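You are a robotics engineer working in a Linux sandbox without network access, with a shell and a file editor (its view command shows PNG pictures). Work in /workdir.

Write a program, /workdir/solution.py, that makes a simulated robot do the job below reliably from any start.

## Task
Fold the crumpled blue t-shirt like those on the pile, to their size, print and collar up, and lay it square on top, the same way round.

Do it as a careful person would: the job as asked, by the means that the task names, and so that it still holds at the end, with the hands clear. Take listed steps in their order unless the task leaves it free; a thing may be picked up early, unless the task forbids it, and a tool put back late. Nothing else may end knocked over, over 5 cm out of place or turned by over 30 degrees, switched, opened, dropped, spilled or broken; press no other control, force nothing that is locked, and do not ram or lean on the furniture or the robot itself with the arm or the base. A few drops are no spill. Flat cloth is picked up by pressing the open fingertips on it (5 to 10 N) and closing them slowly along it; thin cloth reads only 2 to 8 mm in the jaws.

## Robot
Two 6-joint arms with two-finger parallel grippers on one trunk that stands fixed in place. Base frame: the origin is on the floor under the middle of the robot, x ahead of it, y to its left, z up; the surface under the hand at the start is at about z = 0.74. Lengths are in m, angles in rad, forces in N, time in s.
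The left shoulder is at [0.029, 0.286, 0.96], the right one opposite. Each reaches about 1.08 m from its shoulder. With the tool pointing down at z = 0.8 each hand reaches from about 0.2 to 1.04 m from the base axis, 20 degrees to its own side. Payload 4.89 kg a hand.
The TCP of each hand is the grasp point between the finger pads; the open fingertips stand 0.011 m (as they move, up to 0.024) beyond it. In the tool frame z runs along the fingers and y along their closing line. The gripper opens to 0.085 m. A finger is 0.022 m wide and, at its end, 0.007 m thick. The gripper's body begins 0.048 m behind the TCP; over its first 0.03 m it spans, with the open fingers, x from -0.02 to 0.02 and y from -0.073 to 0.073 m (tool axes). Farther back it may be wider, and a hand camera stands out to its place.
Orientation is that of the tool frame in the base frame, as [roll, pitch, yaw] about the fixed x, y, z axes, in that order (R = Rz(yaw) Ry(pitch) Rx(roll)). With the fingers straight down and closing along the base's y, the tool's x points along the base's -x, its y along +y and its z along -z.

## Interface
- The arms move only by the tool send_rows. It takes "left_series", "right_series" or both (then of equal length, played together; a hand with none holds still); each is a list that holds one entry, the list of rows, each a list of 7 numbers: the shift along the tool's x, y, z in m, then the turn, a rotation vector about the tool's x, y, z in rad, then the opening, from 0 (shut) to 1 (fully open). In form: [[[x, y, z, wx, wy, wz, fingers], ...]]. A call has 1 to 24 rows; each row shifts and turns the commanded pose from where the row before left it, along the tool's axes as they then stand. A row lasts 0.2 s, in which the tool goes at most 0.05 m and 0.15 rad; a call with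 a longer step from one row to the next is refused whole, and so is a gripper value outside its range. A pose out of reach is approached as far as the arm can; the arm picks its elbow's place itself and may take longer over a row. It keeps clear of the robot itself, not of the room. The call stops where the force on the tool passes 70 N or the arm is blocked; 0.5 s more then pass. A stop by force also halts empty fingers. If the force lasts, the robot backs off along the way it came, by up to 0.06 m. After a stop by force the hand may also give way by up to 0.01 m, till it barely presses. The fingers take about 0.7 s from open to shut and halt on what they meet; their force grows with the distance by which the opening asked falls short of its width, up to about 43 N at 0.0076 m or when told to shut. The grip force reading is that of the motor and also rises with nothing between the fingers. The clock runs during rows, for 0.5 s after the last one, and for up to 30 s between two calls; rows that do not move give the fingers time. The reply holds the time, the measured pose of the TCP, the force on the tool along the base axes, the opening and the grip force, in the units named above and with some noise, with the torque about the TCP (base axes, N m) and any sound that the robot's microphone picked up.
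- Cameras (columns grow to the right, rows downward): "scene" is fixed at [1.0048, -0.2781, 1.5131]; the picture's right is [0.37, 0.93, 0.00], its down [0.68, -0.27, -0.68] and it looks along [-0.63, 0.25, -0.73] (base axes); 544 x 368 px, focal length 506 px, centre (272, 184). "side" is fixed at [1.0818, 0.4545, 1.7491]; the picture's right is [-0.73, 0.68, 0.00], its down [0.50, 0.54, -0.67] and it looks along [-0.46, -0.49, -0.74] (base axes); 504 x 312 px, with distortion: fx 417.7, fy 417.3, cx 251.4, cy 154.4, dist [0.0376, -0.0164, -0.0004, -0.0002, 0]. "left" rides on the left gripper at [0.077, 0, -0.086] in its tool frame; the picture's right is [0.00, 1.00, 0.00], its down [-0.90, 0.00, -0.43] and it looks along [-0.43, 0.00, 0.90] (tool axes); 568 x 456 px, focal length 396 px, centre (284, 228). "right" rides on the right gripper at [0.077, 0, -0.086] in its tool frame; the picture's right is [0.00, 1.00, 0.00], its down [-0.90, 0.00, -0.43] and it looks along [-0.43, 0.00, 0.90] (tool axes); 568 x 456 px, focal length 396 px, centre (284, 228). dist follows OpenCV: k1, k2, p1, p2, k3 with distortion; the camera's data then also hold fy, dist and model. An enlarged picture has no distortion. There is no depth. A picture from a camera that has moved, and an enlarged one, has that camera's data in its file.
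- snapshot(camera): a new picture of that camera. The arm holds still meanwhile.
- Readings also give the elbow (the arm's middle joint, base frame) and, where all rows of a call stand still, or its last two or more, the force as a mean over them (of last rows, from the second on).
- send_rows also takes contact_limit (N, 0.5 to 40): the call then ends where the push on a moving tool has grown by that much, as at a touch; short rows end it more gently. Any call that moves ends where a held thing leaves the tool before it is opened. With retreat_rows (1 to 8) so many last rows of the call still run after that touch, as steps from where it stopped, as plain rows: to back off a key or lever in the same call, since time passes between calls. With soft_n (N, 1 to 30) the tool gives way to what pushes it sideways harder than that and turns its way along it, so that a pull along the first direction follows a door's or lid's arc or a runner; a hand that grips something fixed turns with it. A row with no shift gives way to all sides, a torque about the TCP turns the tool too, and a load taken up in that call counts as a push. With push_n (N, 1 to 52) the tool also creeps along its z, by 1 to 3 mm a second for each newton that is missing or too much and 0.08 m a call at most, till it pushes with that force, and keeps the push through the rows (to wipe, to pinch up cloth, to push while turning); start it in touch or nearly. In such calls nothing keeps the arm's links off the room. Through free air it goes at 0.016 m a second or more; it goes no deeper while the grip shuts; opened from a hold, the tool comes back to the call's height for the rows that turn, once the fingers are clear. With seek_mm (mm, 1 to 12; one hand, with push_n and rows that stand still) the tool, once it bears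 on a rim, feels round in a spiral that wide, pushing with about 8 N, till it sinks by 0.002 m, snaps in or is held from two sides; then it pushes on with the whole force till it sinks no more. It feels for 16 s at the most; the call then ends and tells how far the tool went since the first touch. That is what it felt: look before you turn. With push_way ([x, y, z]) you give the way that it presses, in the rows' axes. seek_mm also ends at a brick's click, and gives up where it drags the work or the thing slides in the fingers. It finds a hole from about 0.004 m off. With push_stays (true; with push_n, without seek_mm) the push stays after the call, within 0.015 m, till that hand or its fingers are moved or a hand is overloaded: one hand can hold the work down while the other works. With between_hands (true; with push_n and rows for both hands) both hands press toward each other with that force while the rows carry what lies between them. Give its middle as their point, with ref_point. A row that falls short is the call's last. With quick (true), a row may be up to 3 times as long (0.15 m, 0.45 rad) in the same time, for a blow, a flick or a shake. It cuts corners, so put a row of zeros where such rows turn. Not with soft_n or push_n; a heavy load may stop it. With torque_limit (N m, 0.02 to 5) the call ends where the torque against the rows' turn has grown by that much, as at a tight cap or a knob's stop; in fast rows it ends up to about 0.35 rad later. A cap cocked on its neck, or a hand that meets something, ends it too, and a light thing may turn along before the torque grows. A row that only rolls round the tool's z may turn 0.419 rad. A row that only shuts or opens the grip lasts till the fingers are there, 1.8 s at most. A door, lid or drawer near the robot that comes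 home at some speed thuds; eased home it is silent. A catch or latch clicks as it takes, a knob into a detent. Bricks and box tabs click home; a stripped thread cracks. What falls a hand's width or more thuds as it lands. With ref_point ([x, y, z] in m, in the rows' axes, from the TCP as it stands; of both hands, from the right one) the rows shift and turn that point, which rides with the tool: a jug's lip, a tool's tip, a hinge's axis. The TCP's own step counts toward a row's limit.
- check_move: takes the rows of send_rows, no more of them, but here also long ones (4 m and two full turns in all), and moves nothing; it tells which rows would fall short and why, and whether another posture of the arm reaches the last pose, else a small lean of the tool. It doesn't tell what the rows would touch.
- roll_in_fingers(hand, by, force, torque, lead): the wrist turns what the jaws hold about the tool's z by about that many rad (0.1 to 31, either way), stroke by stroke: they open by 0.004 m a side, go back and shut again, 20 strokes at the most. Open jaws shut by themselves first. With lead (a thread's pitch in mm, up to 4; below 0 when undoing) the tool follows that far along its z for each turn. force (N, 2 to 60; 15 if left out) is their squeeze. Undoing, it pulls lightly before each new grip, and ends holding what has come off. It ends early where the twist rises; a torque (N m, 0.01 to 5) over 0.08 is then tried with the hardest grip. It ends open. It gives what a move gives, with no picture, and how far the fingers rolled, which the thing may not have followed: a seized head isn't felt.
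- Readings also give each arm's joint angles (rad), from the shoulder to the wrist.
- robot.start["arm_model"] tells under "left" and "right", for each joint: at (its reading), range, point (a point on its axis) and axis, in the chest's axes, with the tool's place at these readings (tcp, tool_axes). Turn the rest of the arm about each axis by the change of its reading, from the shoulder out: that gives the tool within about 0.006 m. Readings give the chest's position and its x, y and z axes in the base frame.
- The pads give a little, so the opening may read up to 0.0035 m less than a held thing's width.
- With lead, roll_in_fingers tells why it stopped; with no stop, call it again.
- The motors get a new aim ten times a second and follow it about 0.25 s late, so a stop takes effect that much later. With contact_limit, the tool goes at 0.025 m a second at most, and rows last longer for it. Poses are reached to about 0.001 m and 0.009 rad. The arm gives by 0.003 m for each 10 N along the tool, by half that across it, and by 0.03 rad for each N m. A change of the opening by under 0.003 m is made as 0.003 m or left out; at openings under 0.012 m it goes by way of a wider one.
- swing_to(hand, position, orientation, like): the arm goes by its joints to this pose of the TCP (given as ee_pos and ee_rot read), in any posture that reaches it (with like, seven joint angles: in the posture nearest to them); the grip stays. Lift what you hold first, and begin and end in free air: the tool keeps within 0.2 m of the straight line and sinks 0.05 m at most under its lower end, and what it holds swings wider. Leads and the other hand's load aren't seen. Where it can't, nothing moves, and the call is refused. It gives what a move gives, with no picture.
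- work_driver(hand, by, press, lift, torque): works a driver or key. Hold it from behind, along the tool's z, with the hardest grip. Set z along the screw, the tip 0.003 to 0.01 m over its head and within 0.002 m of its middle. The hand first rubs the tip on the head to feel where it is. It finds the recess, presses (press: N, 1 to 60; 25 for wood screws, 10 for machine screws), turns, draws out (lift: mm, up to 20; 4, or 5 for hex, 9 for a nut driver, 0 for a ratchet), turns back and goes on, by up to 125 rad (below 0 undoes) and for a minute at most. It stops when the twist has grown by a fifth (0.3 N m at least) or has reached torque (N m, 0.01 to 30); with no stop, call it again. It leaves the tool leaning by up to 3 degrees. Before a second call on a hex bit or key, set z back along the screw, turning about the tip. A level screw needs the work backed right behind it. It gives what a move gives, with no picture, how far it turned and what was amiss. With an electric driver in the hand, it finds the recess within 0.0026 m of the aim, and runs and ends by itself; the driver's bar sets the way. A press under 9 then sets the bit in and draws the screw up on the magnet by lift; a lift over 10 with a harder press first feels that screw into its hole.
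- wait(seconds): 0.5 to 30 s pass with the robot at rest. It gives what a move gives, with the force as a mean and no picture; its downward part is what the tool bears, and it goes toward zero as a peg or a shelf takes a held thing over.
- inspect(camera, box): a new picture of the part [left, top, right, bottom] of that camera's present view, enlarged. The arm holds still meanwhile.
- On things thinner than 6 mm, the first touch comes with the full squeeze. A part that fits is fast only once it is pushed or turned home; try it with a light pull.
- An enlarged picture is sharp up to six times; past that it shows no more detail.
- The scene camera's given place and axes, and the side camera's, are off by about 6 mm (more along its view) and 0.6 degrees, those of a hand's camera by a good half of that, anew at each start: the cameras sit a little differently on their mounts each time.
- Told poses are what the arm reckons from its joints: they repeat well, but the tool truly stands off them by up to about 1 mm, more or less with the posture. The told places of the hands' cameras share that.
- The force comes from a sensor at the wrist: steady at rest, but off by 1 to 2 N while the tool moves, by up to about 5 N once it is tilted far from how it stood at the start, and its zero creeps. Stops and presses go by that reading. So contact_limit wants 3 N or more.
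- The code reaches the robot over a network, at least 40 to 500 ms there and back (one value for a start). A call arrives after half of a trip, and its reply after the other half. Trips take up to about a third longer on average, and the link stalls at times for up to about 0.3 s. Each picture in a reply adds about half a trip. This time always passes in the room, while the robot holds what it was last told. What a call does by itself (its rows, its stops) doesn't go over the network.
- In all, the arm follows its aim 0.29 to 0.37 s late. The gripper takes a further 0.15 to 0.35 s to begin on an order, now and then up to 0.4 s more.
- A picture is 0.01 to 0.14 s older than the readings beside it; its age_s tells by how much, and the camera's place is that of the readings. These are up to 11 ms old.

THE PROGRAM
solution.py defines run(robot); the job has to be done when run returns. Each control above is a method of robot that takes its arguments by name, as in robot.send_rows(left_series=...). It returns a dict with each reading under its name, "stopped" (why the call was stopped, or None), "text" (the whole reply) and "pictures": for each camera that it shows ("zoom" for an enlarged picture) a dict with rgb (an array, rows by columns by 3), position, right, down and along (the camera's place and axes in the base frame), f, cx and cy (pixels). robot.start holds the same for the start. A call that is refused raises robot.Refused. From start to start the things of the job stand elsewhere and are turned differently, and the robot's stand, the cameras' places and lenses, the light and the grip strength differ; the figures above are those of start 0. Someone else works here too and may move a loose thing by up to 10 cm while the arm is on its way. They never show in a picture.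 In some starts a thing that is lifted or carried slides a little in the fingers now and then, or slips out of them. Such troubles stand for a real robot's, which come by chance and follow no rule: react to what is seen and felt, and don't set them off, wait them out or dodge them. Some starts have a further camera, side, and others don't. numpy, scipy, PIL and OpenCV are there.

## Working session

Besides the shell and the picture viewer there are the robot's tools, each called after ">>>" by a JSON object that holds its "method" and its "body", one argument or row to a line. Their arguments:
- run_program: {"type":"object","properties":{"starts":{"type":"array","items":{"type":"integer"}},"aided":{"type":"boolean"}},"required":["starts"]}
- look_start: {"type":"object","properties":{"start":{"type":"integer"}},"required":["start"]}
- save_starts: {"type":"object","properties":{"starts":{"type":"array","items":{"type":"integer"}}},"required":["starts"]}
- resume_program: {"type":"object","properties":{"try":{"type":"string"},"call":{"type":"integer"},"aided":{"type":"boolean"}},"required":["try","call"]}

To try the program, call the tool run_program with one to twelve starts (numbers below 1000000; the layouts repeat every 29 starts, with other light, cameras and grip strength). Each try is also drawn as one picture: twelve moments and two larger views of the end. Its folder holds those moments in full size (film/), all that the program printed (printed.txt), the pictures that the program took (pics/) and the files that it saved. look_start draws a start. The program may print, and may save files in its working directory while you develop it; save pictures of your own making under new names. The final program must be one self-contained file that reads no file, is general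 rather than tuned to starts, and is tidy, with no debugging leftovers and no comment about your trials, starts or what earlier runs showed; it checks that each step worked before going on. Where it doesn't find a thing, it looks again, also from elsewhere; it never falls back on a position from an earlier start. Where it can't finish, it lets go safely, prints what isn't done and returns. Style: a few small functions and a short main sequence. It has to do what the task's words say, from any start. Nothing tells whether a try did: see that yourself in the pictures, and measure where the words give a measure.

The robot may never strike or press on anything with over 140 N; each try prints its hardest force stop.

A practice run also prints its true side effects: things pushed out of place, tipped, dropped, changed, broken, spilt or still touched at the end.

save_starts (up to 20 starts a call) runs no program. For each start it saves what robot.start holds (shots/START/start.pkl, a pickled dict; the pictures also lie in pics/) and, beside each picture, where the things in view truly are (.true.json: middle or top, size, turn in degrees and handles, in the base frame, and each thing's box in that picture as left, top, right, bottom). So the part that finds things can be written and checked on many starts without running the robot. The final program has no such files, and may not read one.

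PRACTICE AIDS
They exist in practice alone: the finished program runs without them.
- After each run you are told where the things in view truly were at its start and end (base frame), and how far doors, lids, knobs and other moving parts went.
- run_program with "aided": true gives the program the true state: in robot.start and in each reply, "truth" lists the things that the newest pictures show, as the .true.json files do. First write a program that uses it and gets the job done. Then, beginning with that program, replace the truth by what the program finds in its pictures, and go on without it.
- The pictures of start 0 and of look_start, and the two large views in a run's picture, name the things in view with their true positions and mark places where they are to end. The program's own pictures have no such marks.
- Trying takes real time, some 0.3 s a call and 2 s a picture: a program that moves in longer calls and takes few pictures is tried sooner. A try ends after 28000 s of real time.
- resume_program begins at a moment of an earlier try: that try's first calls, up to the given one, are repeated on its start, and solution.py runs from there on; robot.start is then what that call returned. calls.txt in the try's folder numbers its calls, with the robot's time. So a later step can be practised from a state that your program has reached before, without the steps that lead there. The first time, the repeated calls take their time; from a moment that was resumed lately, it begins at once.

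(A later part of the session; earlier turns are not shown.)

```bash
cd /workdir && sed -n 420,860p src/main.py; cat src/v.py; cat tools/build.py; ls src tools
```

```text
def catch(arms, desk, hand, pick):
    """Shuts the fingers just clear of the table, on an edge that stands up; tells whether they hold it."""
    aim = straddle(arms, desk, hand, Pick(pick.xy - 0.018 * pick.out, pick.out), 0.068)
    arms.travel({hand: aim}, {hand: aim._replace(z=TABLE + 0.004)})
    snap(arms, [hand])  #dev
    arms.send({hand: [[0] * 6 + [share * aim.gap / OPEN] for share in (0.8, 0.6, 0.4, 0.2, 0, 0, 0)]})
    snap(arms, [hand])  #dev
    note('catch', arms.state[hand + '_finger_gap'] * 1000)  #dev
    if not arms.holds(hand):
        arms.grip([hand], 0.042)
    return arms.holds(hand)


def retried(step):
    """After a miss, the step begins again with a fresh look."""
    def again(*args):
        for _ in range(2):
            try:
                return step(*args)
            except Missed as miss:
                print(miss)
                note('MISS')  #dev
        return step(*args)
    return again


def release(arms, ways):
    """Lets go, and tips the pinched ends over in those directions as the fingers rise."""
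    arms.grip(ways, 0.028)
    places = {h: arms.place(h) for h in ways}
    arms.move({h: Aim(xy + 0.04 * ways[h], z + 0.006, yaw) for h, (xy, z, yaw, *_) in places.items()}, speed=0.1)


def abreast(frame, along, span, z, square=False):
    """Aims side by side; square turns the fingers to shut along the frame."""
    return {h: Aim(frame.at(along, SIDE[h] * span / 2), z, frame.yaw - SIDE[h] * np.pi / 2 if square else None)
            for h in HANDS}


def stretch(arms, site, along, z, span, step):
    """Lifts the cloth and parts the hands till it is taut between them; gives that span."""
    arms.travel(abreast(site, along, span, z))
    slack = np.inf
    while True:
        arms.move(abreast(site, along, span, z), rest=2)
        pull = np.subtract(arms.state["right_mean force"], arms.state["left_mean force"])[:2] @ site.v
        slack = min(slack, pull)
        note('stretch', span, pull)  #dev
        if pull > slack + 2.5:
            return span
        span += step
        require(span < 0.65, "the shirt does not come taut")


def lay(arms, site, start, end, span, hang):
    """Brushes the hanging cloth down on the table between those places along the site, and lets go."""
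    way = np.sign(end - start)
    arms.move(abreast(site, start, span, TABLE + hang + 0.03),
              abreast(site, start + 0.05 * way, span, TABLE + hang - 0.05),
              abreast(site, end - 0.08 * way, span, TABLE + 0.06),
              abreast(site, end, span - 0.008, TABLE + 0.012))
    release(arms, {h: SIDE[h] * site.v for h in HANDS})


def fold_over(arms, ends, height, way, arc=0.42):
    """Carries the pinched spots over to their ends (hand: spot) in arcs, and lets go."""
    stops = []
    for share in np.linspace(0, 1, 9)[1:]:
        stops.append({})
        for h, end in ends.items():
            xy, _, yaw, *_ = arms.place(h)
            turn = shutting_along(way, yaw) - yaw
            stops[-1][h] = Aim(xy + (end - xy) * (1 - np.cos(np.pi * share)) / 2,
                               TABLE + height * share + arc * norm(end - xy) * np.sin(np.pi * share),
                               yaw + share * turn * (abs(turn) < 0.9))
    arms.move(*stops, speed=0.16)
    release(arms, {h: way for h in ends})


# ---------------------------------------------------------------- spreading

@retried
def pick_tip(arms, desk, xy):
    """Pinches an outstanding tip: one on the left, or on the right of a shirt spread face up. Gives the hand."""
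    outline, face_up = find_shirt(arms, desk, xy)
    outward = outline - GRID[filled(outline)].mean(0)
    side = -1 if face_up and area(outline) > 0.1 else 1
    merit = norm(outward) + 0.4 * side * outward @ desk.site.v - covered(desk.pile, 0.05)[tuple(cells(outline).T)]
    tip = corner(outline, outward[np.argmax(merit)])
    show('heap', outline.mean(0), [outline], [tip.xy])  #dev
    hand = "left" if arms.reach("left", tip.xy) < 0.95 else "right"
    pinch(arms, desk, {hand: tip})
    return hand


def trail(arms, site, hand):
    """Lets the shirt hang from the hand, then draws it out so that its lowest corner lies on the table."""
    foot = site.at(-0.08, -SIDE[hand] * 0.1)
    arms.move({hand: arms.place(hand)._replace(z=max(arms.place(hand).z, TABLE + 0.25))})
    arms.travel({hand: Aim(foot, TABLE + 0.6)})
    arms.move({hand: Aim(foot + 0.03 * SIDE[hand] * site.v, TABLE + 0.53)},
              {hand: Aim(site.at(-0.03, SIDE[hand] * 0.25), TABLE + 0.3)})
    return foot


@retried
def pick_tail(arms, desk, hand, foot):
    """Pinches the end of the trail with that hand; gives its distance from the other hand."""
    held = arms.place(OTHER[hand])
    view = see(picture_of(arms, hand, foot + 0.05 * SIDE[hand] * desk.site.v, 1.12))
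    patches = outlines(view.cloth & desk.top & ~covered(desk.pile, 0.012) & (norm(GRID - foot) < 0.35))
    require(patches, "the shirt's lowest corner is not in view")
    tip = corner(patches[0], foot - held.xy, 0.022)
    show('tail', foot, [patches[0]], [tip.xy])  #dev
    pinch(arms, desk, {hand: tip})
    return np.hypot(norm(tip.xy - held.xy), held.z - TABLE)


def lay_by_ends(arms, desk, hand):
    """A shirt hung by a cuff or a hem corner has the corner opposite, or the other cuff, lowest."""
    for _ in range(3):
        foot = trail(arms, desk.site, hand)
        span = pick_tail(arms, desk, OTHER[hand], foot)
        span = stretch(arms, desk.site, 0.08, TABLE + 0.39, span - 0.02, 0.024)
        if span > 0.46:
            return lay(arms, desk.site, 0.2, -0.19, span - 0.02, 0.35)
        arms.move(abreast(desk.site, 0.05, 0.25, TABLE + 0.3))
        arms.grip([hand], 0.04)
        arms.move({hand: Aim(desk.site.at(-0.1, SIDE[hand] * 0.4), TABLE + 0.3)})
        hand = OTHER[hand]
    raise Setback("no two opposite corners were found")


def find_hem(outline, site):
    """Picks at the corners of the hem, if that lies straight along the far side."""
    ends = [outline[np.argmax(outline @ (site.u + 0.8 * SIDE[h] * site.v))] for h in HANDS]
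    hem = Frame(np.mean(ends, 0), np.array([[0, 1], [-1, 0]]) @ (ends[0] - ends[1]))
    along, across = hem.local(outline)
    width = norm(ends[0] - ends[1])
    body = filled(outline)[tuple(cells(hem.at(*np.mgrid[-0.15:-0.025:0.01, -0.12:0.12:0.01])).T)]
    note('hem?', width, along.max(), body.mean(), np.degrees(hem.yaw - site.yaw), np.ptp(across[along > -0.12]))  #dev
    if 0.27 < width < 0.37 and along.max() < 0.025 and body.mean() > 0.95 and np.ptp(across[along > -0.12]) < 0.39:
        return {h: hem_corner(outline, hem, h) for h in HANDS}


@retried
def lay_by_cuffs(arms, desk):
    """Unless the hem shows, the shirt lies as a triangle: one cuff is its peak, the other an end of its base."""
    site = desk.site
    outline, _ = find_shirt(arms, desk, site.at(-0.03, 0))
    show('triangle', site.origin, [outline])  #dev
    if find_hem(outline, site):
        return
    cuffs = max(([corner(outline, site.v - 0.5 * site.u), corner(outline, site.u - 0.9 * site.v)],
                 [corner(outline, site.u + 0.9 * site.v), corner(outline, -site.v - 0.5 * site.u)]),
                key=lambda pair: norm(pair[0].xy - pair[1].xy))
    span = norm(cuffs[0].xy - cuffs[1].xy)
    note('cuffs', span)  #dev
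    require(span > 0.41, "the second sleeve does not show")
    pinch(arms, desk, dict(zip(HANDS, cuffs)))
    span = stretch(arms, site, 0.1, TABLE + 0.4, span - 0.05, 0.024)
    lay(arms, site, 0.22, -0.19, span - 0.02, 0.36)


@retried
def lay_by_hem(arms, desk):
    site = desk.site
    outline, _ = find_shirt(arms, desk)
    hem = find_hem(outline, site)
    show('hem', site.origin, [outline], [p.xy for p in (hem or {}).values()])  #dev
    require(hem, "the hem does not show")
    pinch(arms, desk, hem)
    span = stretch(arms, site, -0.15, TABLE + 0.5, norm(hem["left"].xy - hem["right"].xy) - 0.025, 0.012)
    lay(arms, site, max(-0.33, 0.28 - site.origin[0]), 0.21, span - 0.006, 0.45)


def body_frame(outline, frame, start, end):
    """The middle of the shirt with u along its two straight sides, and its length and width."""
    lines = [edge_line(outline, frame, side, start, end) for side in (1, -1)]
    frame = Frame((lines[0].origin + lines[1].origin) / 2, lines[0].u + lines[1].u)
    along, across = frame.local(outline)
    hem = np.median(along[(abs(across) < 0.07) & (along > along.mean())])
    width = np.subtract(*(frame.local(line.at((start + end) / 2, 0))[1] for line in lines))
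    note('body', width, hem - along.min(), np.degrees(lines[0].yaw), np.degrees(lines[1].yaw))  #dev
    return Frame(frame.at((hem + along.min()) / 2, 0), frame.u), hem - along.min(), width


def neck(outline, frame):
    """The middle between the collar's two tips."""
    along, across = frame.local(outline)
    tips = [outline[np.argmin(along + (abs(across - side * 0.055) > 0.04))] for side in (1, -1)]
    note('neck', frame.local(np.mean(tips, 0))[1], norm(tips[0] - tips[1]), (tips[0] - tips[1]) @ frame.u)  #dev
    return np.mean(tips, 0)


def flat_frame(outline, site):
    """The middle of the flat shirt, with u from its neck to its hem."""
    along = site.local(outline)[0]
    body, length, _ = body_frame(outline, box(outline[along > along.max() - 0.24], site.u)[0], -0.1, 0.08)
    hem = Frame(body.at(length / 2, 0), body.at(length / 2, 0) - neck(outline, body))
    return Frame(hem.at(-0.23, 0), hem.u)


def edge_line(outline, frame, side, start, end):
    """The straight line through that side of the outline between two places along the frame."""
    along, across = frame.local(outline)
    edge = (along > start) & (along < end) & (side * across > 0)
    require(edge.sum() > 20, "the shirt has no straight side")
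    slope, offset = np.polyfit(along[edge], across[edge], 1)
    return Frame(frame.at(0, offset), frame.u + slope * frame.v)


def misfit(outline, frame):
    """Areas: of the body that the outline lacks, and of the outline beyond a flat shirt's."""
    cloth, shirt = filled(outline), filled(frame.at(*SHIRT.T))
    body = morph(shirt, cv2.MORPH_ERODE, 0.012) & (abs(frame.local(GRID)[1]) < 0.155)
    return (body & ~cloth).sum() * CELL ** 2, (cloth & ~morph(shirt, cv2.MORPH_DILATE, 0.03)).sum() * CELL ** 2


def spread(arms, desk, xy):
    """Lays the shirt flat and face down, with its collar toward the robot."""
    lay_by_ends(arms, desk, pick_tip(arms, desk, xy))
    lay_by_cuffs(arms, desk)
    for _ in range(3):
        lay_by_hem(arms, desk)
        outline, face_up = find_shirt(arms, desk)
        frame = flat_frame(outline, desk.site)
        lacking, beyond = misfit(outline, frame)
        note('misfit', lacking * 1e4, beyond * 1e4, face_up)  #dev
        show('flat', desk.site.origin, [outline, frame.at(*SHIRT.T)])  #dev
        require(not face_up, "the shirt lies face up")
        if lacking < 0.001 and beyond < 0.001:
            return
    raise Setback("the shirt does not lie flat")


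# ---------------------------------------------------------------- folding

@retried
def fold_sleeve(arms, desk, hand, crease):
    outline, _ = find_shirt(arms, desk)
    pick = sleeve_end(outline, crease, hand)
    along, across = crease.local(pick.xy)
    end = crease.at(along, SIDE[hand] * 0.008 - across)
    show('side', desk.site.origin, [outline, crease.at(np.array([-0.3, 0.3]), np.zeros(2))], [pick.xy, end])  #dev
    pinch(arms, desk, {hand: pick})
    fold_over(arms, {hand: end}, 0.022, -SIDE[hand] * crease.v, VAR['arc'])


@retried
def fold_hem(arms, desk, hand, crease, flat):
    """The hem's corner, which the sleeve may have drawn up or over, goes to the mirror of its flat place."""
    outline, _ = find_shirt(arms, desk)
    pick = hem_corner(outline, crease, hand)
    along, across = crease.local(hem_corner(flat, crease, hand).xy)
    end = crease.at(along - 0.003, SIDE[hand] * 0.003 - across)
    beyond = SIDE[hand] * crease.local(pick.xy)[1] + BITE
    note('hem out', beyond)  #dev
    show('side', desk.site.origin, [outline, crease.at(np.array([-0.3, 0.3]), np.zeros(2))], [pick.xy, end])  #dev
    if beyond > 0.008:
        if beyond > 0.05 or not catch(arms, desk, hand, pick):
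            pinch(arms, desk, {hand: pick})
        fold_over(arms, {hand: end}, 0.014, -SIDE[hand] * crease.v)


def fold_sides(arms, desk):
    calibrate(arms, desk)
    outline, _ = find_shirt(arms, desk)
    frame = flat_frame(outline, desk.site)
    note('flat at', frame.at(0.23, 0.172), frame.at(0.23, -0.172))  #dev
    for hand in ("right", "left"):
        crease = Frame(frame.at(0, SIDE[hand] * desk.pile.width / 2), frame.u)
        fold_sleeve(arms, desk, hand, crease)
        fold_hem(arms, desk, hand, crease, outline)


@retried
def fold_in_half(arms, desk):
    """Lays the collar on the hem; gives the place of the packet."""
    outline, _ = find_shirt(arms, desk)
    strip, length, width = body_frame(outline, box(outline, desk.site.u)[0], -0.18, 0.08)
    collar = Frame(neck(outline, strip), strip.u)
    note('strip', length, width, np.ptp(strip.local(outline)[1]), area(outline) / length, np.degrees(strip.yaw))  #dev
    picks = {h: rim(outline, collar.at(0.06, SIDE[h] * 0.078), -strip.u, 0.032) for h in HANDS}
    along = np.mean([strip.local(pick.xy)[0] for pick in picks.values()])
    ends = {h: strip.at(-along, SIDE[h] * 0.079) for h in HANDS}
    show('strip', strip.origin, [corners_of(strip, length, desk.pile.width)], [p.xy for p in picks.values()] + list(ends.values()))  #dev
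    require(length > 0.46 and abs(width - desk.pile.width) < 0.018 and abs(strip.local(collar.origin)[1]) < 0.014
            and np.ptp(strip.local(outline)[1]) < desk.pile.width + 0.025, "the sides are not folded straight")
    pinch(arms, desk, picks, 0.048, TILT)
    fold_over(arms, ends, 0.026, strip.u)
    return strip.at(length / 4, 0)


# ---------------------------------------------------------------- stacking

def find_packet(arms, desk, xy):
    """The outline and the measures of the folded shirt, seen by the camera that measures the pile."""
    view = see(picture_of(arms, nearer(arms, desk.pile.frame.origin), xy, 1.12), TABLE + 0.012)
    patches = outlines(view.cloth & desk.top & ~covered(desk.pile, 0.012))
    require(patches, "the folded shirt is not in view")
    frame, length, width = body_frame(patches[0], box(patches[0], desk.site.u)[0], -0.085, 0.07)
    along = frame.local(patches[0])[0]
    packet = Packet(Frame(frame.at((along.min() + along.max()) / 2, 0), frame.u), np.ptp(along), width, None, None)
    note('packet', packet.length, width, np.ptp(frame.local(patches[0])[1]), area(patches[0]) / packet.length / width)  #dev
    show('packet', frame.origin, [corners_of(*packet[:3])], half=0.2)  #dev
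    require(neat(view, patches[0], desk.pile._replace(frame=packet.frame)), "the shirt is not folded neatly")
    return patches[0], packet


def neat(view, outline, pile):
    """Whether that outline is like the pile's, with the logo round and in the middle."""
    along, across = pile.frame.local(outline)
    ends = np.array([-along.min(), along.max()]) - pile.length / 2
    sides = np.array([across.max(), -across.min()]) - pile.width / 2
    logos = outlines(view.logo & filled(outline))
    if not logos:
        return False
    roundness = area(logos[0]) / np.pi / cv2.minEnclosingCircle(logos[0].astype(np.float32))[1] ** 2
    logo = pile.frame.local(GRID[filled(logos[0])].mean(0))
    note('neat', ends, sides, roundness, area(logos[0]) * 1e4, logo)  #dev
    return np.all(abs(np.hstack([ends, sides])) < 0.02) and roundness > 0.72 and abs(logo[1]) < 0.016 and abs(logo[0] + 0.022) < 0.02


def plan_stand(arms, desk, packet):
    """The nearest place for the pile at which both hands reach over its far end."""
    pile = desk.pile
    along, across = np.mgrid[-0.3:0.3:61j, -0.3:0.3:61j].reshape(2, -1)
    spots = pile.frame.at(along, across)
    edge = pile.frame.at(*np.mgrid[-1:2, -1:2].reshape(2, -1) * [[pile.length / 2], [pile.width / 2]]) - pile.frame.origin
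    strain = np.max([arms.reach(h, pile.frame.at(along + 0.14, across + SIDE[h] * 0.08)) for h in HANDS], 0)
    blocked = (room(desk.top & ~covered(packet, 0.05), spots, edge) < 0.005) & (np.hypot(along, across) > 0.005)
    return spots[np.argmin(abs(along) + abs(across) + 10 * np.maximum(strain - REACH, 0) + 9 * blocked)]


def slide(arms, pile, xy):
    """Pushes the pile along its own axes to that spot, with both fingertips low at its side."""
    hand, middle = nearer(arms, pile.frame.origin), pile.frame.origin
    for axis, size in ((pile.frame.u, pile.length), (pile.frame.v, pile.width)):
        distance = (xy - middle) @ axis
        if abs(distance) > 0.005:
            way = np.sign(distance) * axis
            yaw = pile.frame.yaw + np.pi / 2 * (way @ pile.frame.v)
            start, end = middle - (size / 2 + 0.05) * way, middle + (abs(distance) - size / 2 - 0.012) * way
            arms.travel({hand: Aim(start, TABLE + 0.16, yaw, OPEN)}, {hand: Aim(start, TABLE - 0.004, yaw)})
            arms.move({hand: Aim(end, TABLE - 0.004, yaw)}, {hand: Aim(end - 0.03 * way, TABLE + 0.01, yaw)},
                      {hand: Aim(end - 0.03 * way, TABLE + 0.16, yaw)}, speed=0.1)
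            middle = middle + distance * axis
    return pile._replace(frame=Frame(middle, pile.frame.u))


@retried
def carry(arms, desk, xy):
    """Lifts the packet by the ends of its fold, and brushes it down on the pile."""
    outline, (packet, length, width, *_) = find_packet(arms, desk, xy)
    pile, top, span = desk.pile.frame, desk.pile.top, width - 0.044
    fold = np.mean([packet.local(rim(outline, packet.at(0, side * span / 2), -packet.u, 0.032).xy)[0] for side in (1, -1)])
    pinch(arms, desk, {h: Pick(packet.at(fold, SIDE[h] * span / 2), -packet.u) for h in HANDS}, 0.052, TILT)
    arms.move(abreast(packet, -0.07, span, TABLE + 0.12, True),
              abreast(packet, 0.0, span, top + length + 0.02, True),
              abreast(pile, 0.14, span, top + length + 0.02, True), speed=0.16, rest=2)
    cams(arms)  #dev
    arms.move(*(abreast(pile, along, span, top + height, True) for along, height in
                ((0.12, length - 0.03), (0.04, length - 0.08), (-0.06, 0.07), (fold + 0.005, 0.028))), speed=0.12)
    arms.grip(HANDS, 0.034)


def find_stack(arms, pile):
    """What shows of the pile with the shirt on it, and its outline."""
    picture = picture_of(arms, nearer(arms, pile.frame.origin), pile.frame.origin, 1.2, pile.frame.yaw)
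    view = see(picture, pile.top + 0.01)
    patches = outlines(view.cloth & covered(pile, 0.2))
    require(patches, "the pile is not in view")
    show('final', pile.frame.origin, [corners_of(*pile[:3])], half=0.2)  #dev
    cams(arms)  #dev
    return view, patches[0]


def stack(arms, desk, xy):
    """Lays the packet on the pile. A pile beyond one hand's reach is slid nearer for that, and back."""
    home = pile = measure_pile(arms, desk.pile)
    stand = plan_stand(arms, desk._replace(pile=home), find_packet(arms, desk._replace(pile=home), xy)[1])
    note('stand', home.frame.local(stand))  #dev
    try:
        if norm(stand - home.frame.origin) > 0.005:
            pile = slide(arms, home, stand)
            pile = measure_pile(arms, pile)
        carry(arms, desk._replace(pile=pile), xy)
        require(neat(*find_stack(arms, pile), pile), "the shirt does not lie square on the pile")
    finally:
        let_go(arms, desk.site)
        if pile is not home:
            pile = slide(arms, pile, home.frame.origin)
            neat(*find_stack(arms, pile), pile)  #dev


def take_off(arms, desk):
    """Takes the shirt off the pile again."""
    hand = nearer(arms, desk.pile.frame.origin)
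    aim = Aim(desk.pile.frame.origin, desk.pile.top + 0.12, desk.pile.frame.yaw, 0.06)
    arms.travel({hand: aim}, {hand: aim._replace(z=desk.pile.top + 0.035)})
    arms.send({hand: [[0] * 6 + [gap / OPEN] for gap in (0.06, 0.06, 0.06, 0.04, 0.02, 0, 0)]}, push_n=6)
    require(arms.holds(hand), "the shirt was not found")
    let_go(arms, desk.site)


def let_go(arms, site):
    """Puts down on the site whatever the hands hold."""
    holding = [h for h in HANDS if arms.holds(h)]
    with suppress(Setback):
        for hand in holding[1:]:
            arms.grip([hand], 0.04)
        for hand in holding[:1]:
            held = arms.place(hand)
            back = held.xy + (site.origin - held.xy) * 0.15
            arms.move({hand: Aim(back, max(held.z, TABLE + 0.4), held.yaw)})
            arms.travel({hand: Aim(site.origin, TABLE + 0.55)}, {hand: Aim(site.origin, TABLE + 0.08)})
    if any(arms.gap[h] == 0 for h in HANDS):
        arms.grip(HANDS, 0.04)


def run(robot):
    robot = Spy(robot)  #dev
    arms, desk = Arms(robot), None
    for _ in range(ATTEMPTS):
        try:
            desk, xy = survey(arms, desk)
            if xy is None:
                take_off(arms, desk)
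            spread(arms, desk, xy)
            fold_sides(arms, desk)
            stack(arms, desk, fold_in_half(arms, desk))
            return
        except Setback as setback:
            print(setback)
            note('SETBACK', str(setback))  #dev
            with suppress(Setback):
                let_go(arms, desk and desk.site)
                arms.travel({h: Aim(np.array([0.45, SIDE[h] * 0.3]), 1.1) for h in HANDS})
    print("not done: the shirt does not lie neatly folded on the pile")
VAR.update(snap=1); VARS=[dict(arc=0.42),dict(arc=0.28)]
ATTEMPTS=2
SOFT=("the sides are not folded straight","the shirt is not folded neatly","the shirt does not lie square on the pile")
_require=require
def require(c,t):
    if not c and t in SOFT: note('GATE',t)
    else: _require(c,t)
import sys,re
src=open('/workdir/src/main.py').read()
if 'final' in sys.argv:
    src=''.join(l for l in src.splitlines(True) if '#dev' not in l)
else:
    src+='\n'+open('/workdir/tools/dev.py').read()
    for f in sys.argv[1:]: src+='\n'+open(f).read()
open('/workdir/solution.py','w').write(src)
compile(src,'solution.py','exec')
src:
main.py
main_018.py
main_021.py
main_030.py
r1.py
r2.py
v.py
x_check.py

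tools:
build.py
cat.py
crop.py
dev.py
ed.py
grid.py
kin.py
lg.py
lib0.py
lib1.py
mont.py
notes.py
ortho.py
plan.py
reach.py
res.py
t1.py
t2.py
t3.py
t4.py
t5.py
t6.py
t7.py
t8.py
t9.py
tables.pkl
tables.py
```

```bash
cd /workdir && cat tools/dev.py; cat tools/notes.py; python tools/notes.py 032 | cut -c1-200 | head -250; ls runs | tail -15; ls runs/032_start30
```

```text
import time as _time, pickle as _pickle
class Spy:
    """development wrapper: logs every call (and the truth when aided) to log.txt"""
    def __init__(s, robot):
        s._r=robot; s.start=robot.start; s.Refused=robot.Refused; s.f=open('log.txt','a'); s.n=0; s.truth=None; s.t0=_time.time()
        s._truth(robot.start)
        p=np.r_[robot.start['left_ee_pos'],robot.start['right_ee_pos']]; DEV['layout']=int(round(p.sum()*1e4)); VAR.update(VARS[DEV['layout']%len(VARS)] if VARS else {}); s.log('>> layout',DEV['layout'],VAR)
    def _truth(s,r):
        for th in r.get('truth') or []:
            if th['name']=='blue t-shirt':
                s.truth=th; s.log('      truth own',th['own_corners'],'neck',th['neck'],'open',th['lies_open'],'top',th['top_z'],{k:v for k,v in th.items() if k not in('name','centre','corners','top_z','own_corners','lies_open','neck','box')})
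    def log(s,*a): print(*a,file=s.f,flush=True)
    def __getattr__(s,name):
        fn=getattr(s._r,name)
        def call(**kw):
            t=_time.time(); r=fn(**kw); s.n+=1
            opt={k:v for k,v in kw.items() if not k.endswith('series')}
            hs=[h for h in('left','right') if h+'_series' in kw or kw.get('hand')==h]
            txt=' | '.join(f"{h[0].upper()} {r[h+'_ee_pos']} F{r[h+'_contact_force']} gap {r[h+'_finger_gap']} {r[h+'_grip_force']}" for h in hs if h+'_ee_pos' in r)
            n=[len(kw[h+'_series'][0]) for h in hs if h+'_series' in kw]
            s.log(f"#{s.n} t={r.get('t')} real={_time.time()-t:.0f}/{_time.time()-s.t0:.0f} {name} {n[:1] or ''} {opt or ''} {'STOP:'+str(r['stopped']) if r.get('stopped') else ''} {txt}")
            extra=[l for l in r.get('text','').split('\n') if l and not l.startswith(('t:','left_','right_','chest','left joints','right joints'))]
            if extra: s.log('      note',' / '.join(extra)[:400])
            s._truth(r)
            return r
        return call
DEV={'n':0,'log':None}
def note(*a):
    with open('log.txt','a') as f: print('>>',*[np.round(x,3).tolist() if isinstance(x,(float,np.floating,np.ndarray,tuple,list)) else x for x in a],file=f)
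def show(name,mid,lines=(),points=(),half=0.36):
    im=np.clip(DEV['ortho']*1.3,0,255).astype(np.uint8);k=1 if half>0.4 else 2
    im=cv2.resize(im,None,fx=k,fy=k,interpolation=cv2.INTER_CUBIC)
    px=lambda p:np.round(((np.asarray(p)-GRID[0,0])/CELL+0.5)*k-0.5).astype(np.int32)[...,::-1]
    for l,c in zip(lines,[(255,0,0),(0,200,0),(255,255,0),(255,0,255)]*3): cv2.polylines(im,[np.ascontiguousarray(px(l))],True,c,1)
    for p in points: cv2.circle(im,tuple(int(v) for v in px(p)),4,(255,255,255),1)
    c,r=px(mid);h=int(half/CELL*k);im=np.pad(im,((h,h),(h,h),(0,0)))[r:r+2*h,c:c+2*h][::-1,::-1]
    DEV['n']+=1;cv2.imwrite('d%02d_%s.png'%(DEV['n'],name),im[:,:,::-1])
def corners_of(F,l,w): return F.at(np.array([1,1,-1,-1])*l/2,np.array([1,-1,-1,1])*w/2)
LAYOUT={0: [0.534, 0.173, 1.08, 0.696, -0.342, 1.041], 1: [0.587, 0.318, 1.092, 0.612, -0.133, 1.034], 2: [0.576, 0.308, 1.057, 0.555, -0.078, 1.005], 3: [0.44, 0.527, 1.061, 0.56, 0.022, 1.068], 4: [0.534, 0.172, 1.031, 0.675, -0.343, 1.071], 5: [0.618, 0.276, 1.106, 0.587, -0.2, 1.0], 6: [0.588, 0.188, 1.033, 0.689, -0.314, 1.04], 7: [0.577, 0.281, 1.003, 0.546, -0.297, 1.006], 8: [0.647, 0.321, 1.061, 0.523, -0.201, 1.074], 9: [0.544, 0.135, 1.008, 0.508, -0.36, 1.052], 10: [0.559, 0.487, 1.054, 0.558, -0.052, 1.008], 11: [0.534, 0.173, 1.005, 0.592, -0.275, 1.01], 12: [0.59, 0.414, 1.077, 0.578, -0.192, 1.085], 13: [0.524, 0.199, 1.032, 0.507, -0.24, 1.076], 14: [0.434, 0.565, 1.093, 0.618, -0.018, 1.008], 15: [0.674, 0.44, 1.082, 0.547, -0.124, 1.074], 16: [0.606, 0.18, 1.026, 0.603, -0.346, 1.094], 17: [0.554, 0.084, 1.036, 0.527, -0.497, 1.018], 18: [0.533, 0.171, 1.091, 0.62, -0.264, 1.088], 19: [0.557, 0.06, 1.037, 0.418, -0.499, 1.081], 20: [0.539, 0.153, 1.005, 0.552, -0.217, 1.031], 21: [0.55, 0.109, 1.081, 0.54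, -0.298, 1.102], 22: [0.515, 0.359, 1.027, 0.55, -0.105, 1.074], 23: [0.573, 0.184, 1.009, 0.602, -0.41, 1.022], 24: [0.648, 0.263, 1.046, 0.537, -0.284, 1.072], 25: [0.538, 0.156, 1.076, 0.675, -0.242, 1.027], 26: [0.568, 0.257, 1.009, 0.562, -0.237, 1.042], 27: [0.56, 0.003, 1.061, 0.51, -0.571, 1.057], 28: [0.534, 0.389, 1.054, 0.55, -0.108, 1.035]}
VAR={};VARS={}
def snap(arms,hands):
    if VAR.get('snap'):
        for h in hands: arms.robot.snapshot(camera=h)
def cams(arms):
    if VAR.get('snap'):
        for c in ('scene','side'):
            if c in arms.robot.start['pictures']: arms.robot.snapshot(camera=c)
import sys,glob,re
for d in sorted(glob.glob('runs/'+sys.argv[1]+'*')):
    print('==',d);last='';st=[]
    for l in open(d+'/log.txt'):
        if l.startswith('#'):
            last=l.split()[0]+' '+l.split()[1]
            if 'STOP' in l: print('  ',l[:250].strip())
        elif l.startswith('>> stretch'): st.append('%s:%s'%tuple(l.split()[2:4]))
        elif l.startswith('>>') or ('note' in l and ('short' in l or 'reach' in l or 'sound' in l or 'heard' in l)):
            if st: print('     stretch',' '.join(st[-5:]),'n=%d'%len(st));st=[]
            print('  ',last,l.strip().replace(', ',',')[:300])
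    if st: print('     stretch',' '.join(st[-5:]),'n=%d'%len(st))
== runs/032_start30
    >> layout 34717 {'snap': 1,'arc': 0.28}
   #7 t=None >> pile [0.798,-0.237] -14.646 0.239 0.208 0.78 [-0.035,0.007]
   #7 t=None >> site [0.76,0.15] -0.0 1.052 0.023000000044703484
   #12 t=None >> gaps [2.4]
   #20 t=None >> gaps [2.9]
     stretch 0.439:0.76 0.463:0.82 0.487:1.32 0.511:2.36 0.535:4.96 n=6
   #32 t=None >> hem? 0.337 0.03 0.994 10.244 0.466
   #32 t=None >> cuffs 0.483
   #36 t=None >> gaps [2.9,2.4]
     stretch 0.457:0.27 0.481:1.03 0.505:1.5 0.529:2.0 0.553:5.34 n=6
   #48 t=None >> hem? 0.337 0.004 1.0 3.746 0.353
   #52 t=None >> gaps [3.1,2.9]
     stretch 0.277:0.63 0.289:0.4 0.301:1.09 0.313:1.46 0.325:3.65 n=6
   #64 t=None >> body 0.342 0.486 -3.186 -3.49
   #64 t=None >> neck -0.0 0.112 -0.001
   #64 t=None >> misfit 0.0 0.0 False
   #68 t=None >> aim -0.001 -0.007
   #70 t=None >> body 0.343 0.486 -3.333 -3.625
   #70 t=None >> neck 0.0 0.112 -0.001
   #70 t=None >> flat at [1.002,0.324] [0.981,-0.019]
   #75 t=None >> gaps [2.4]
   #80 t=None >> hem out 0.038
   #84 t=None >> catch 3.1
   #92 t=None >> gaps [4.8]
   #97 t=None >> hem out 0.021
   #101 t=None >> catch 4.3
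   #106 t=None >> body 0.218 0.483 -0.139 -7.987
   #106 t=None >> neck -0.0 0.112 0.0
   #106 t=None >> strip 0.483 0.218 0.24 0.212 -4.063
   #106 t=None >> GATE the sides are not folded straight
   #110 t=None >> gaps [1.9,2.9]
   #117 t=None >> pile [0.798,-0.236] -15.623 0.238 0.208 0.781 [-0.035,0.006]
   #119 t=None >> body 0.24 0.216 -4.537 -0.261
   #119 t=None >> packet 0.219 0.24 0.247 0.95
   #119 t=None >> neat [-0.01,-0.01] [0.02,0.019] 0.737 48.4 [-0.051,0.011]
   #119 t=None >> GATE the shirt is not folded neatly
   #119 t=None >> stand [-0.04,-0.0]
   #125 t=None >> pile [0.753,-0.22] -18.435 0.231 0.209 0.783 [-0.039,0.005]
   #127 t=None >> body 0.24 0.219 -4.452 -0.408
   #127 t=None >> packet 0.222 0.24 0.247 0.945
   #127 t=None >> neat [-0.004,-0.004] [0.019,0.018] 0.737 48.36 [-0.049,0.012]
   #127 t=None >> GATE the shirt is not folded neatly
   #131 t=None >> gaps [9.6,7.2]
   #141 t=None >> neat [0.009,0.013] [0.022,0.013] 0.927 54.3 [-0.05,0.015]
   #141 t=None >> GATE the shirt does not lie square on the pile
   #147 t=None >> neat [0.019,0.001] [0.025,0.01] 0.917 53.88 [-0.062,0.018]
== runs/032_start31
    >> layout 33830 {'snap': 1,'arc': 0.42}
   #7 t=None >> pile [0.527,-0.312] 0.623 0.24 0.209 0.775 [-0.035,0.006]
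   #7 t=None >> site [0.59,0.13] -0.0 0.896 0.05999999865889549
   #12 t=None >> gaps [2.0]
   #20 t=None >> gaps [3.5]
     stretch 0.427:0.24 0.451:1.13 0.475:1.86 0.499:3.86 n=4
   #30 t=None >> hem? 0.333 0.056 1.0 5.163 0.455
   #30 t=None >> cuffs 0.477
   #34 t=None >> gaps [2.4,2.0]
     stretch 0.451:0.3 0.475:0.37 0.499:0.79 0.523:1.52 0.547:4.72 n=6
   #46 t=None >> hem? 0.314 0.006 1.0 1.824 0.346
   #50 t=None >> gaps [3.3,3.3]
     stretch 0.26:-0.86 0.272:-0.45 0.284:-0.07 0.296:0.95 0.308:1.73 n=5
   #61 t=None >> body 0.346 0.478 -0.0 0.229
   #61 t=None >> neck -0.001 0.11 -0.004
   #61 t=None >> misfit 0.0 0.0 False
   #65 t=None >> aim 0.006 0.003
   #67 t=None >> body 0.347 0.478 -0.597 0.345
   #67 t=None >> neck 0.003 0.112 -0.002
   #67 t=None >> flat at [0.808,0.3] [0.804,-0.044]
   #72 t=None >> gaps [3.5]
   #77 t=None >> hem out 0.061
   #80 t=None >> gaps [3.3]
   #88 t=None >> gaps [4.8]
   #93 t=None >> hem out 0.065
   #96 t=None >> gaps [3.3]
   #101 t=None >> body 0.19 0.483 1.465 -2.304
   #101 t=None >> neck 0.001 0.108 -0.005
   #101 t=None >> strip 0.483 0.19 0.208 0.189 -0.419
   #101 t=None >> GATE the sides are not folded straight
   #105 t=None >> gaps [4.0,8.8]
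   #112 t=None >> pile [0.525,-0.312] 1.308 0.239 0.208 0.778 [-0.034,0.007]
   #114 t=None >> body 0.205 0.232 0.202 -2.604
   #114 t=None >> packet 0.245 0.205 0.211 0.924
   #114 t=None >> neat [0.003,0.003] [0.001,0.002] 0.912 57.48 [-0.039,0.004]
   #114 t=None >> stand [0.0,0.0]
   #116 t=None >> body 0.205 0.23 0.294 -2.583
   #116 t=None >> packet 0.245 0.205 0.21 0.924
   #116 t=None >> neat [0.003,0.003] [0.001,0.001] 0.908 57.34 [-0.039,0.004]
   #120 t=None >> gaps [6.8,5.9]
   #130 t=None >> neat [0.002,0.01] [0.01,0.002] 0.877 55.84 [-0.031,-0.0]
== runs/032_start32
    >> layout 35991 {'snap': 1,'arc': 0.28}
   #7 t=None >> pile [0.666,-0.182] 24.723 0.239 0.208 0.777 [-0.034,0.006]
   #7 t=None >> site [0.61,0.24] -0.0 0.976 0.019999999552965164
   #12 t=None >> gaps [2.6]
   #20 t=None >> gaps [3.2]
     stretch 0.431:0.97 0.455:1.51 0.479:1.72 0.503:3.8 n=4
   #30 t=None >> hem? 0.33 0.004 1.0 0.347 0.352
   #32 t=None >> hem? 0.33 0.002 1.0 0.347 0.35
   #36 t=None >> gaps [2.6,2.6]
     stretch 0.283:1.35 0.295:1.18 0.307:0.83 0.319:2.23 0.331:4.15 n=7
   #49 t=None >> body 0.347 0.485 1.134 2.887
   #49 t=None >> neck 0.008 0.108 0.002
   #49 t=None >> misfit 0.0 0.0 False
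   #53 t=None >> aim 0.002 -0.002
   #55 t=None >> body 0.346 0.485 0.919 2.808
   #55 t=None >> neck 0.005 0.102 0.003
   #55 t=None >> flat at [0.832,0.415] [0.839,0.071]
   #60 t=None >> gaps [2.6]
   #63 t=115.1 note right hand out of reach,approached as far as the arm can: row 3 (row 3: the arm would meet the other arm; short by 0.006 m and 0.0 rad)
   #64 t=116.1 note right hand out of reach,approached as far as the arm can: row 1 (row 1: the arm would meet the other arm; short by 0.027 m and 0.0 rad)
   #64 t=116.1 >> SETBACK the left hand fell short
   #65 t=117.1 note right hand out of reach,approached as far as the arm can: row 1 (row 1: the arm would meet the other arm; short by 0.03 m and 0.0 rad)
   #66 t=118.1 note right hand out of reach,approached as far as the arm can: row 1 (row 1: the arm would meet the other arm; short by 0.03 m and 0.0 rad)
   #66 t=118.1 >> SETBACK the left hand fell short
   #67 t=119.9 note right hand out of reach,approached as far as the arm can: row 1 (row 1: the arm would meet the other arm; short by 0.03 m and 0.0 rad)
== runs/032_start33
    >> layout 33753 {'snap': 1,'arc': 0.28}
   #7 t=None >> pile [0.666,-0.426] -18.435 0.239 0.208 0.78 [-0.035,0.005]
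   #7 t=None >> site [0.67,0.0] 0.0 0.905 0.026000000536441803
   #12 t=None >> gaps [2.4]
   #20 t=None >> gaps [1.6]
     stretch 0.457:0.71 0.481:-0.12 0.505:0.47 0.529:1.73 0.553:3.36 n=6
   #32 t=None >> hem? 0.314 0.009 1.0 0.365 0.35
   #34 t=None >> hem? 0.314 0.009 1.0 0.365 0.35
   #38 t=None >> gaps [3.2,2.0]
     stretch 0.282:0.28 0.294:0.03 0.306:1.1 0.318:1.81 0.33:5.87 n=7
   #51 t=None >> body 0.348 0.481 -1.013 -1.315
   #51 t=None >> neck 0.004 0.108 -0.0
   #51 t=None >> misfit 0.0 0.0 False
   #55 t=None >> aim 0.001 -0.005
   #57 t=None >> body 0.347 0.481 -0.947 -0.91
   #57 t=None >> neck 0.006 0.11 0.0
   #57 t=None >> flat at [0.908,0.181] [0.898,-0.163]
   #62 t=None >> gaps [2.0]
   #67 t=None >> hem out 0.059
   #70 t=None >> gaps [2.8]
   #78 t=None >> gaps [2.0]
   #83 t=None >> hem out 0.04
   #87 t=None >> catch 4.0
   #92 t=None >> body 0.225 0.483 0.601 -2.029
   #92 t=None >> neck 0.001 0.112 0.001
   #92 t=None >> strip 0.483 0.225 0.232 0.212 -0.714
   #96 t=None >> gaps [2.4,2.4]
   #103 t=None >> pile [0.666,-0.421] -18.435 0.238 0.208 0.779 [-0.035,0.005]
   #105 t=None >> body 0.234 0.236 -2.242 0.083
   #105 t=None >> packet 0.239 0.234 0.244 0.942
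   #105 t=None >> neat [0.001,0.001] [0.018,0.018] 0.902 54.36 [-0.043,-0.006]
   #105 t=None >> GATE the shirt is not folded neatly
   #105 t=None >> stand [-0.08,0.0]
   #111 t=None >> pile [0.59,-0.394] -18.435 0.231 0.206 0.779 [-0.038,0.009]
   #113 t=None >> body 0.235 0.237 -2.223 0.019
   #113 t=None >> packet 0.241 0.235 0.244 0.934
   #113 t=None >> neat [0.005,0.005] [0.018,0.019] 0.904 54.52 [-0.043,-0.006]
   #113 t=None >> GATE the shirt is not folded neatly
   #117 t=None >> gaps [7.6,7.2]
   #127 t=None >> neat [0.002,0.016] [0.023,0.019] 0.914 56.9 [-0.037,-0.003]
   #127 t=None >> GATE the shirt does not lie square on the pile
   #133 t=None >> neat [0.013,0.01] [0.031,0.016] 0.914 57.08 [-0.047,0.001]
== runs/032_start36
    >> layout 31916 {'snap': 1,'arc': 0.42}
   #7 t=None >> pile [0.689,-0.351] 26.91 0.238 0.208 0.774 [-0.036,0.005]
   #7 t=None >> site [0.67,0.04] -0.0 0.921 0.019999999552965164
   #12 t=None >> gaps [2.4]
   #20 t=None >> gaps [2.4]
     stretch 0.448:1.6 0.472:1.11 0.496:1.78 0.52:2.85 0.544:5.63 n=6
   #32 t=None >> hem? 0.341 0.03 0.994 11.837 0.472
   #32 t=None >> cuffs 0.484
   #36 t=None >> gaps [1.9,2.4]
     stretch 0.458:1.28 0.482:1.34 0.506:1.71 0.53:2.46 0.554:5.16 n=6
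   #48 t=None >> hem? 0.332 0.002 1.0 1.725 0.355
   #52 t=None >> gaps [3.2,2.4]
     stretch 0.276:0.8 0.288:0.9 0.3:1.77 0.312:2.14 0.324:3.99 n=6
   #64 t=None >> body 0.346 0.489 -0.545 -1.687
   #64 t=None >> neck 0.002 0.114 0.002
   #64 t=None >> misfit 0.0 0.0 False
   #68 t=None >> aim -0.002 -0.0
   #70 t=None >> body 0.347 0.487 -0.742 -1.714
   #70 t=None >> neck 0.001 0.11 -0.0
   #70 t=None >> flat at [0.902,0.217] [0.894,-0.126]
   #75 t=None >> gaps [1.9]
   #80 t=None >> hem out 0.042
   #84 t=None >> catch 4.9
   #92 t=None >> gaps [2.7]
   #97 t=None >> hem out 0.056
   #100 t=None >> gaps [3.2]
   #105 t=None >> body 0.215 0.489 0.404 -8.307
   #105 t=None >> neck -0.003 0.114 -0.002
   #105 t=None >> strip 0.489 0.215 0.232 0.202 -3.952
   #109 t=None >> gaps [3.2,3.2]
   #116 t=None >> pile [0.689,-0.35] 26.857 0.239 0.209 0.771 [-0.036,0.004]
   #118 t=None >> body 0.213 0.226 -9.474 6.26
   #118 t=None >> packet 0.235 0.213 0.23 0.914
   #118 t=None >> neat [-0.002,-0.002] [0.01,0.011] 0.848 52.7 [-0.037,0.008]
   #118 t=None >> stand [0.0,0.0]
   #120 t=None >> body 0.213 0.225 -9.63 6.463
   #120 t=None >> packet 0.233 0.213 0.23 0.921
   #120 t=None >> neat [-0.003,-0.003] [0.01,0.012] 0.856 52.44 [-0.037,0.007]
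   #124 t=None >> gaps [8.1,7.3]
   #133 t=None >> neat [0.002,0.02] [0.015,0.016] 0.895 58.62 [-0.021,0.006]
   #133 t=None >> GATE the shirt does not lie square on the pile
== runs/032_start37
    >> layout 32997 {'snap': 1,'arc': 0.28}
   #7 t=None >> pile [0.722,-0.337] -26.565 0.238 0.208 0.782 [-0.036,0.005]
   #7 t=None >> site [0.77,0.11] -0.0 1.042 0.020999999716877937
   #12 t=None >> gaps [2.5]
   #20 t=None >> gaps [2.9]
     stretch 0.43:0.96 0.454:0.88 0.478:2.4 0.502:4.86 n=4
   #30 t=None >> hem? 0.353 0.064 1.0 5.194 0.484
   #30 t=None >> cuffs 0.489
   #34 t=None >> gaps [2.5,2.2]
     stretch 0.439:-0.24 0.463:0.8 0.487:0.62 0.511:1.29 0.535:3.68 n=5
   #45 t=None >> hem? 0.312 0.005 1.0 1.836 0.357
   #49 t=None >> gaps [3.2,1.4]
     stretch 0.267:0.79 0.279:1.4 0.291:0.99 0.303:2.46 0.315:3.8 n=6
   #61 t=None >> body 0.345 0.486 -1.93 -1.369
   #61 t=None >> neck 0.01 0.112 0.001
   #61 t=None >> misfit 0.0 0.0 False
   #65 t=None >> aim 0.004 -0.005
   #67 t=None >> body 0.346 0.487 -2.021 -1.652
   #67 t=None >> neck 0.009 0.11 0.0
   #67 t=None >> flat at [1.001,0.284] [0.983,-0.059]
   #72 t=None >> gaps [3.6]
   #77 t=None >> hem out 0.066
   #80 t=None >> gaps [2.9]
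   #88 t=None >> gaps [2.9]
   #93 t=None >> hem out 0.036
   #97 t=None >> catch 4.0
   #102 t=None >> body 0.219 0.487 1.341 -4.978
   #102 t=None >> neck -0.004 0.11 0.001
   #102 t=None >> strip 0.487 0.219 0.234 0.211 -1.819
   #102 t=None >> GATE the sides are not folded straight
   #106 t=None >> gaps [2.5,4.0]
   #113 t=None >> pile [0.722,-0.337] -26.565 0.237 0.208 0.781 [-0.035,0.005]
   #115 t=None >> body 0.231 0.233 -11.065 -8.375
   #115 t=None >> packet 0.249 0.231 0.238 0.915
   #115 t=None >> neat [0.006,0.006] [0.016,0.014] 0.781 46.54 [-0.029,0.006]
   #115 t=None >> stand [-0.07,0.0]
   #121 t=None >> pile [0.658,-0.303] -26.565 0.232 0.208 0.78 [-0.038,0.01]
   #123 t=None >> body 0.231 0.233 -11.044 -8.494
   #123 t=None >> packet 0.248 0.231 0.237 0.916
   #123 t=None >> neat [0.008,0.008] [0.015,0.014] 0.79 46.3 [-0.029,0.006]
   #127 t=None >> gaps [6.8,7.6]
   #137 t=None >> neat [0.002,0.017] [0.021,0.014] 0.858 52.52 [-0.017,0.006]
   #137 t=None >> GATE the shirt does not lie square on the pile
   #143 t=None >> neat [0.012,0.011] [0.03,0.009] 0.865 52.12 [-0.024,0.011]
028_start21
029_start24
030_start24
031_start29
031_start34
031_start35
031_start40
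031_start48
031_start56
032_start30
032_start31
032_start32
032_start33
032_start36
032_start37
calls.txt
d01_pile.png
d02_heap.png
d03_tail.png
d04_triangle.png
d05_hem.png
d06_flat.png
d07_side.png
d08_side.png
d09_side.png
d10_side.png
d11_strip.png
d12_pile.png
d13_packet.png
d14_pile.png
d15_packet.png
d16_final.png
d17_final.png
film
film.png
log.txt
pics
printed.txt
solution.py
```

```bash
cd /workdir && cat tools/cat.py; python tools/cat.py view/a.png 5 360 runs/032_start31/d0[7-9]* runs/032_start31/d10* runs/032_start31/d11* runs/032_start36/d0[7-9]* runs/032_start36/d10* runs/032_start36/d11* runs/032_start33/d0[6-9]* runs/032_start33/d10*
```

```text
import sys,numpy as np,cv2
out=sys.argv[1];cols=int(sys.argv[2]);W=int(sys.argv[3]);fs=sys.argv[4:]
ims=[]
import os
for f in [f for f in fs if os.path.exists(f)]:
    im=cv2.imread(f)
    H=int(W*0.8)
    s=min(W/im.shape[1],H/im.shape[0]);im=cv2.resize(im,None,fx=s,fy=s,interpolation=cv2.INTER_AREA if s<1 else cv2.INTER_CUBIC)
    c=np.zeros((H,W,3),np.uint8);c[:im.shape[0],:im.shape[1]]=im[:H,:W]
    cv2.putText(c,'/'.join(f.replace('pics/','').split('/')[-2:])[:-4],(3,14),0,0.45,(0,0,255),1);ims.append(c)
while len(ims)%cols: ims.append(np.zeros_like(ims[0]))
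cv2.imwrite(out,np.vstack([np.hstack(ims[i:i+cols]) for i in range(0,len(ims),cols)]))
```

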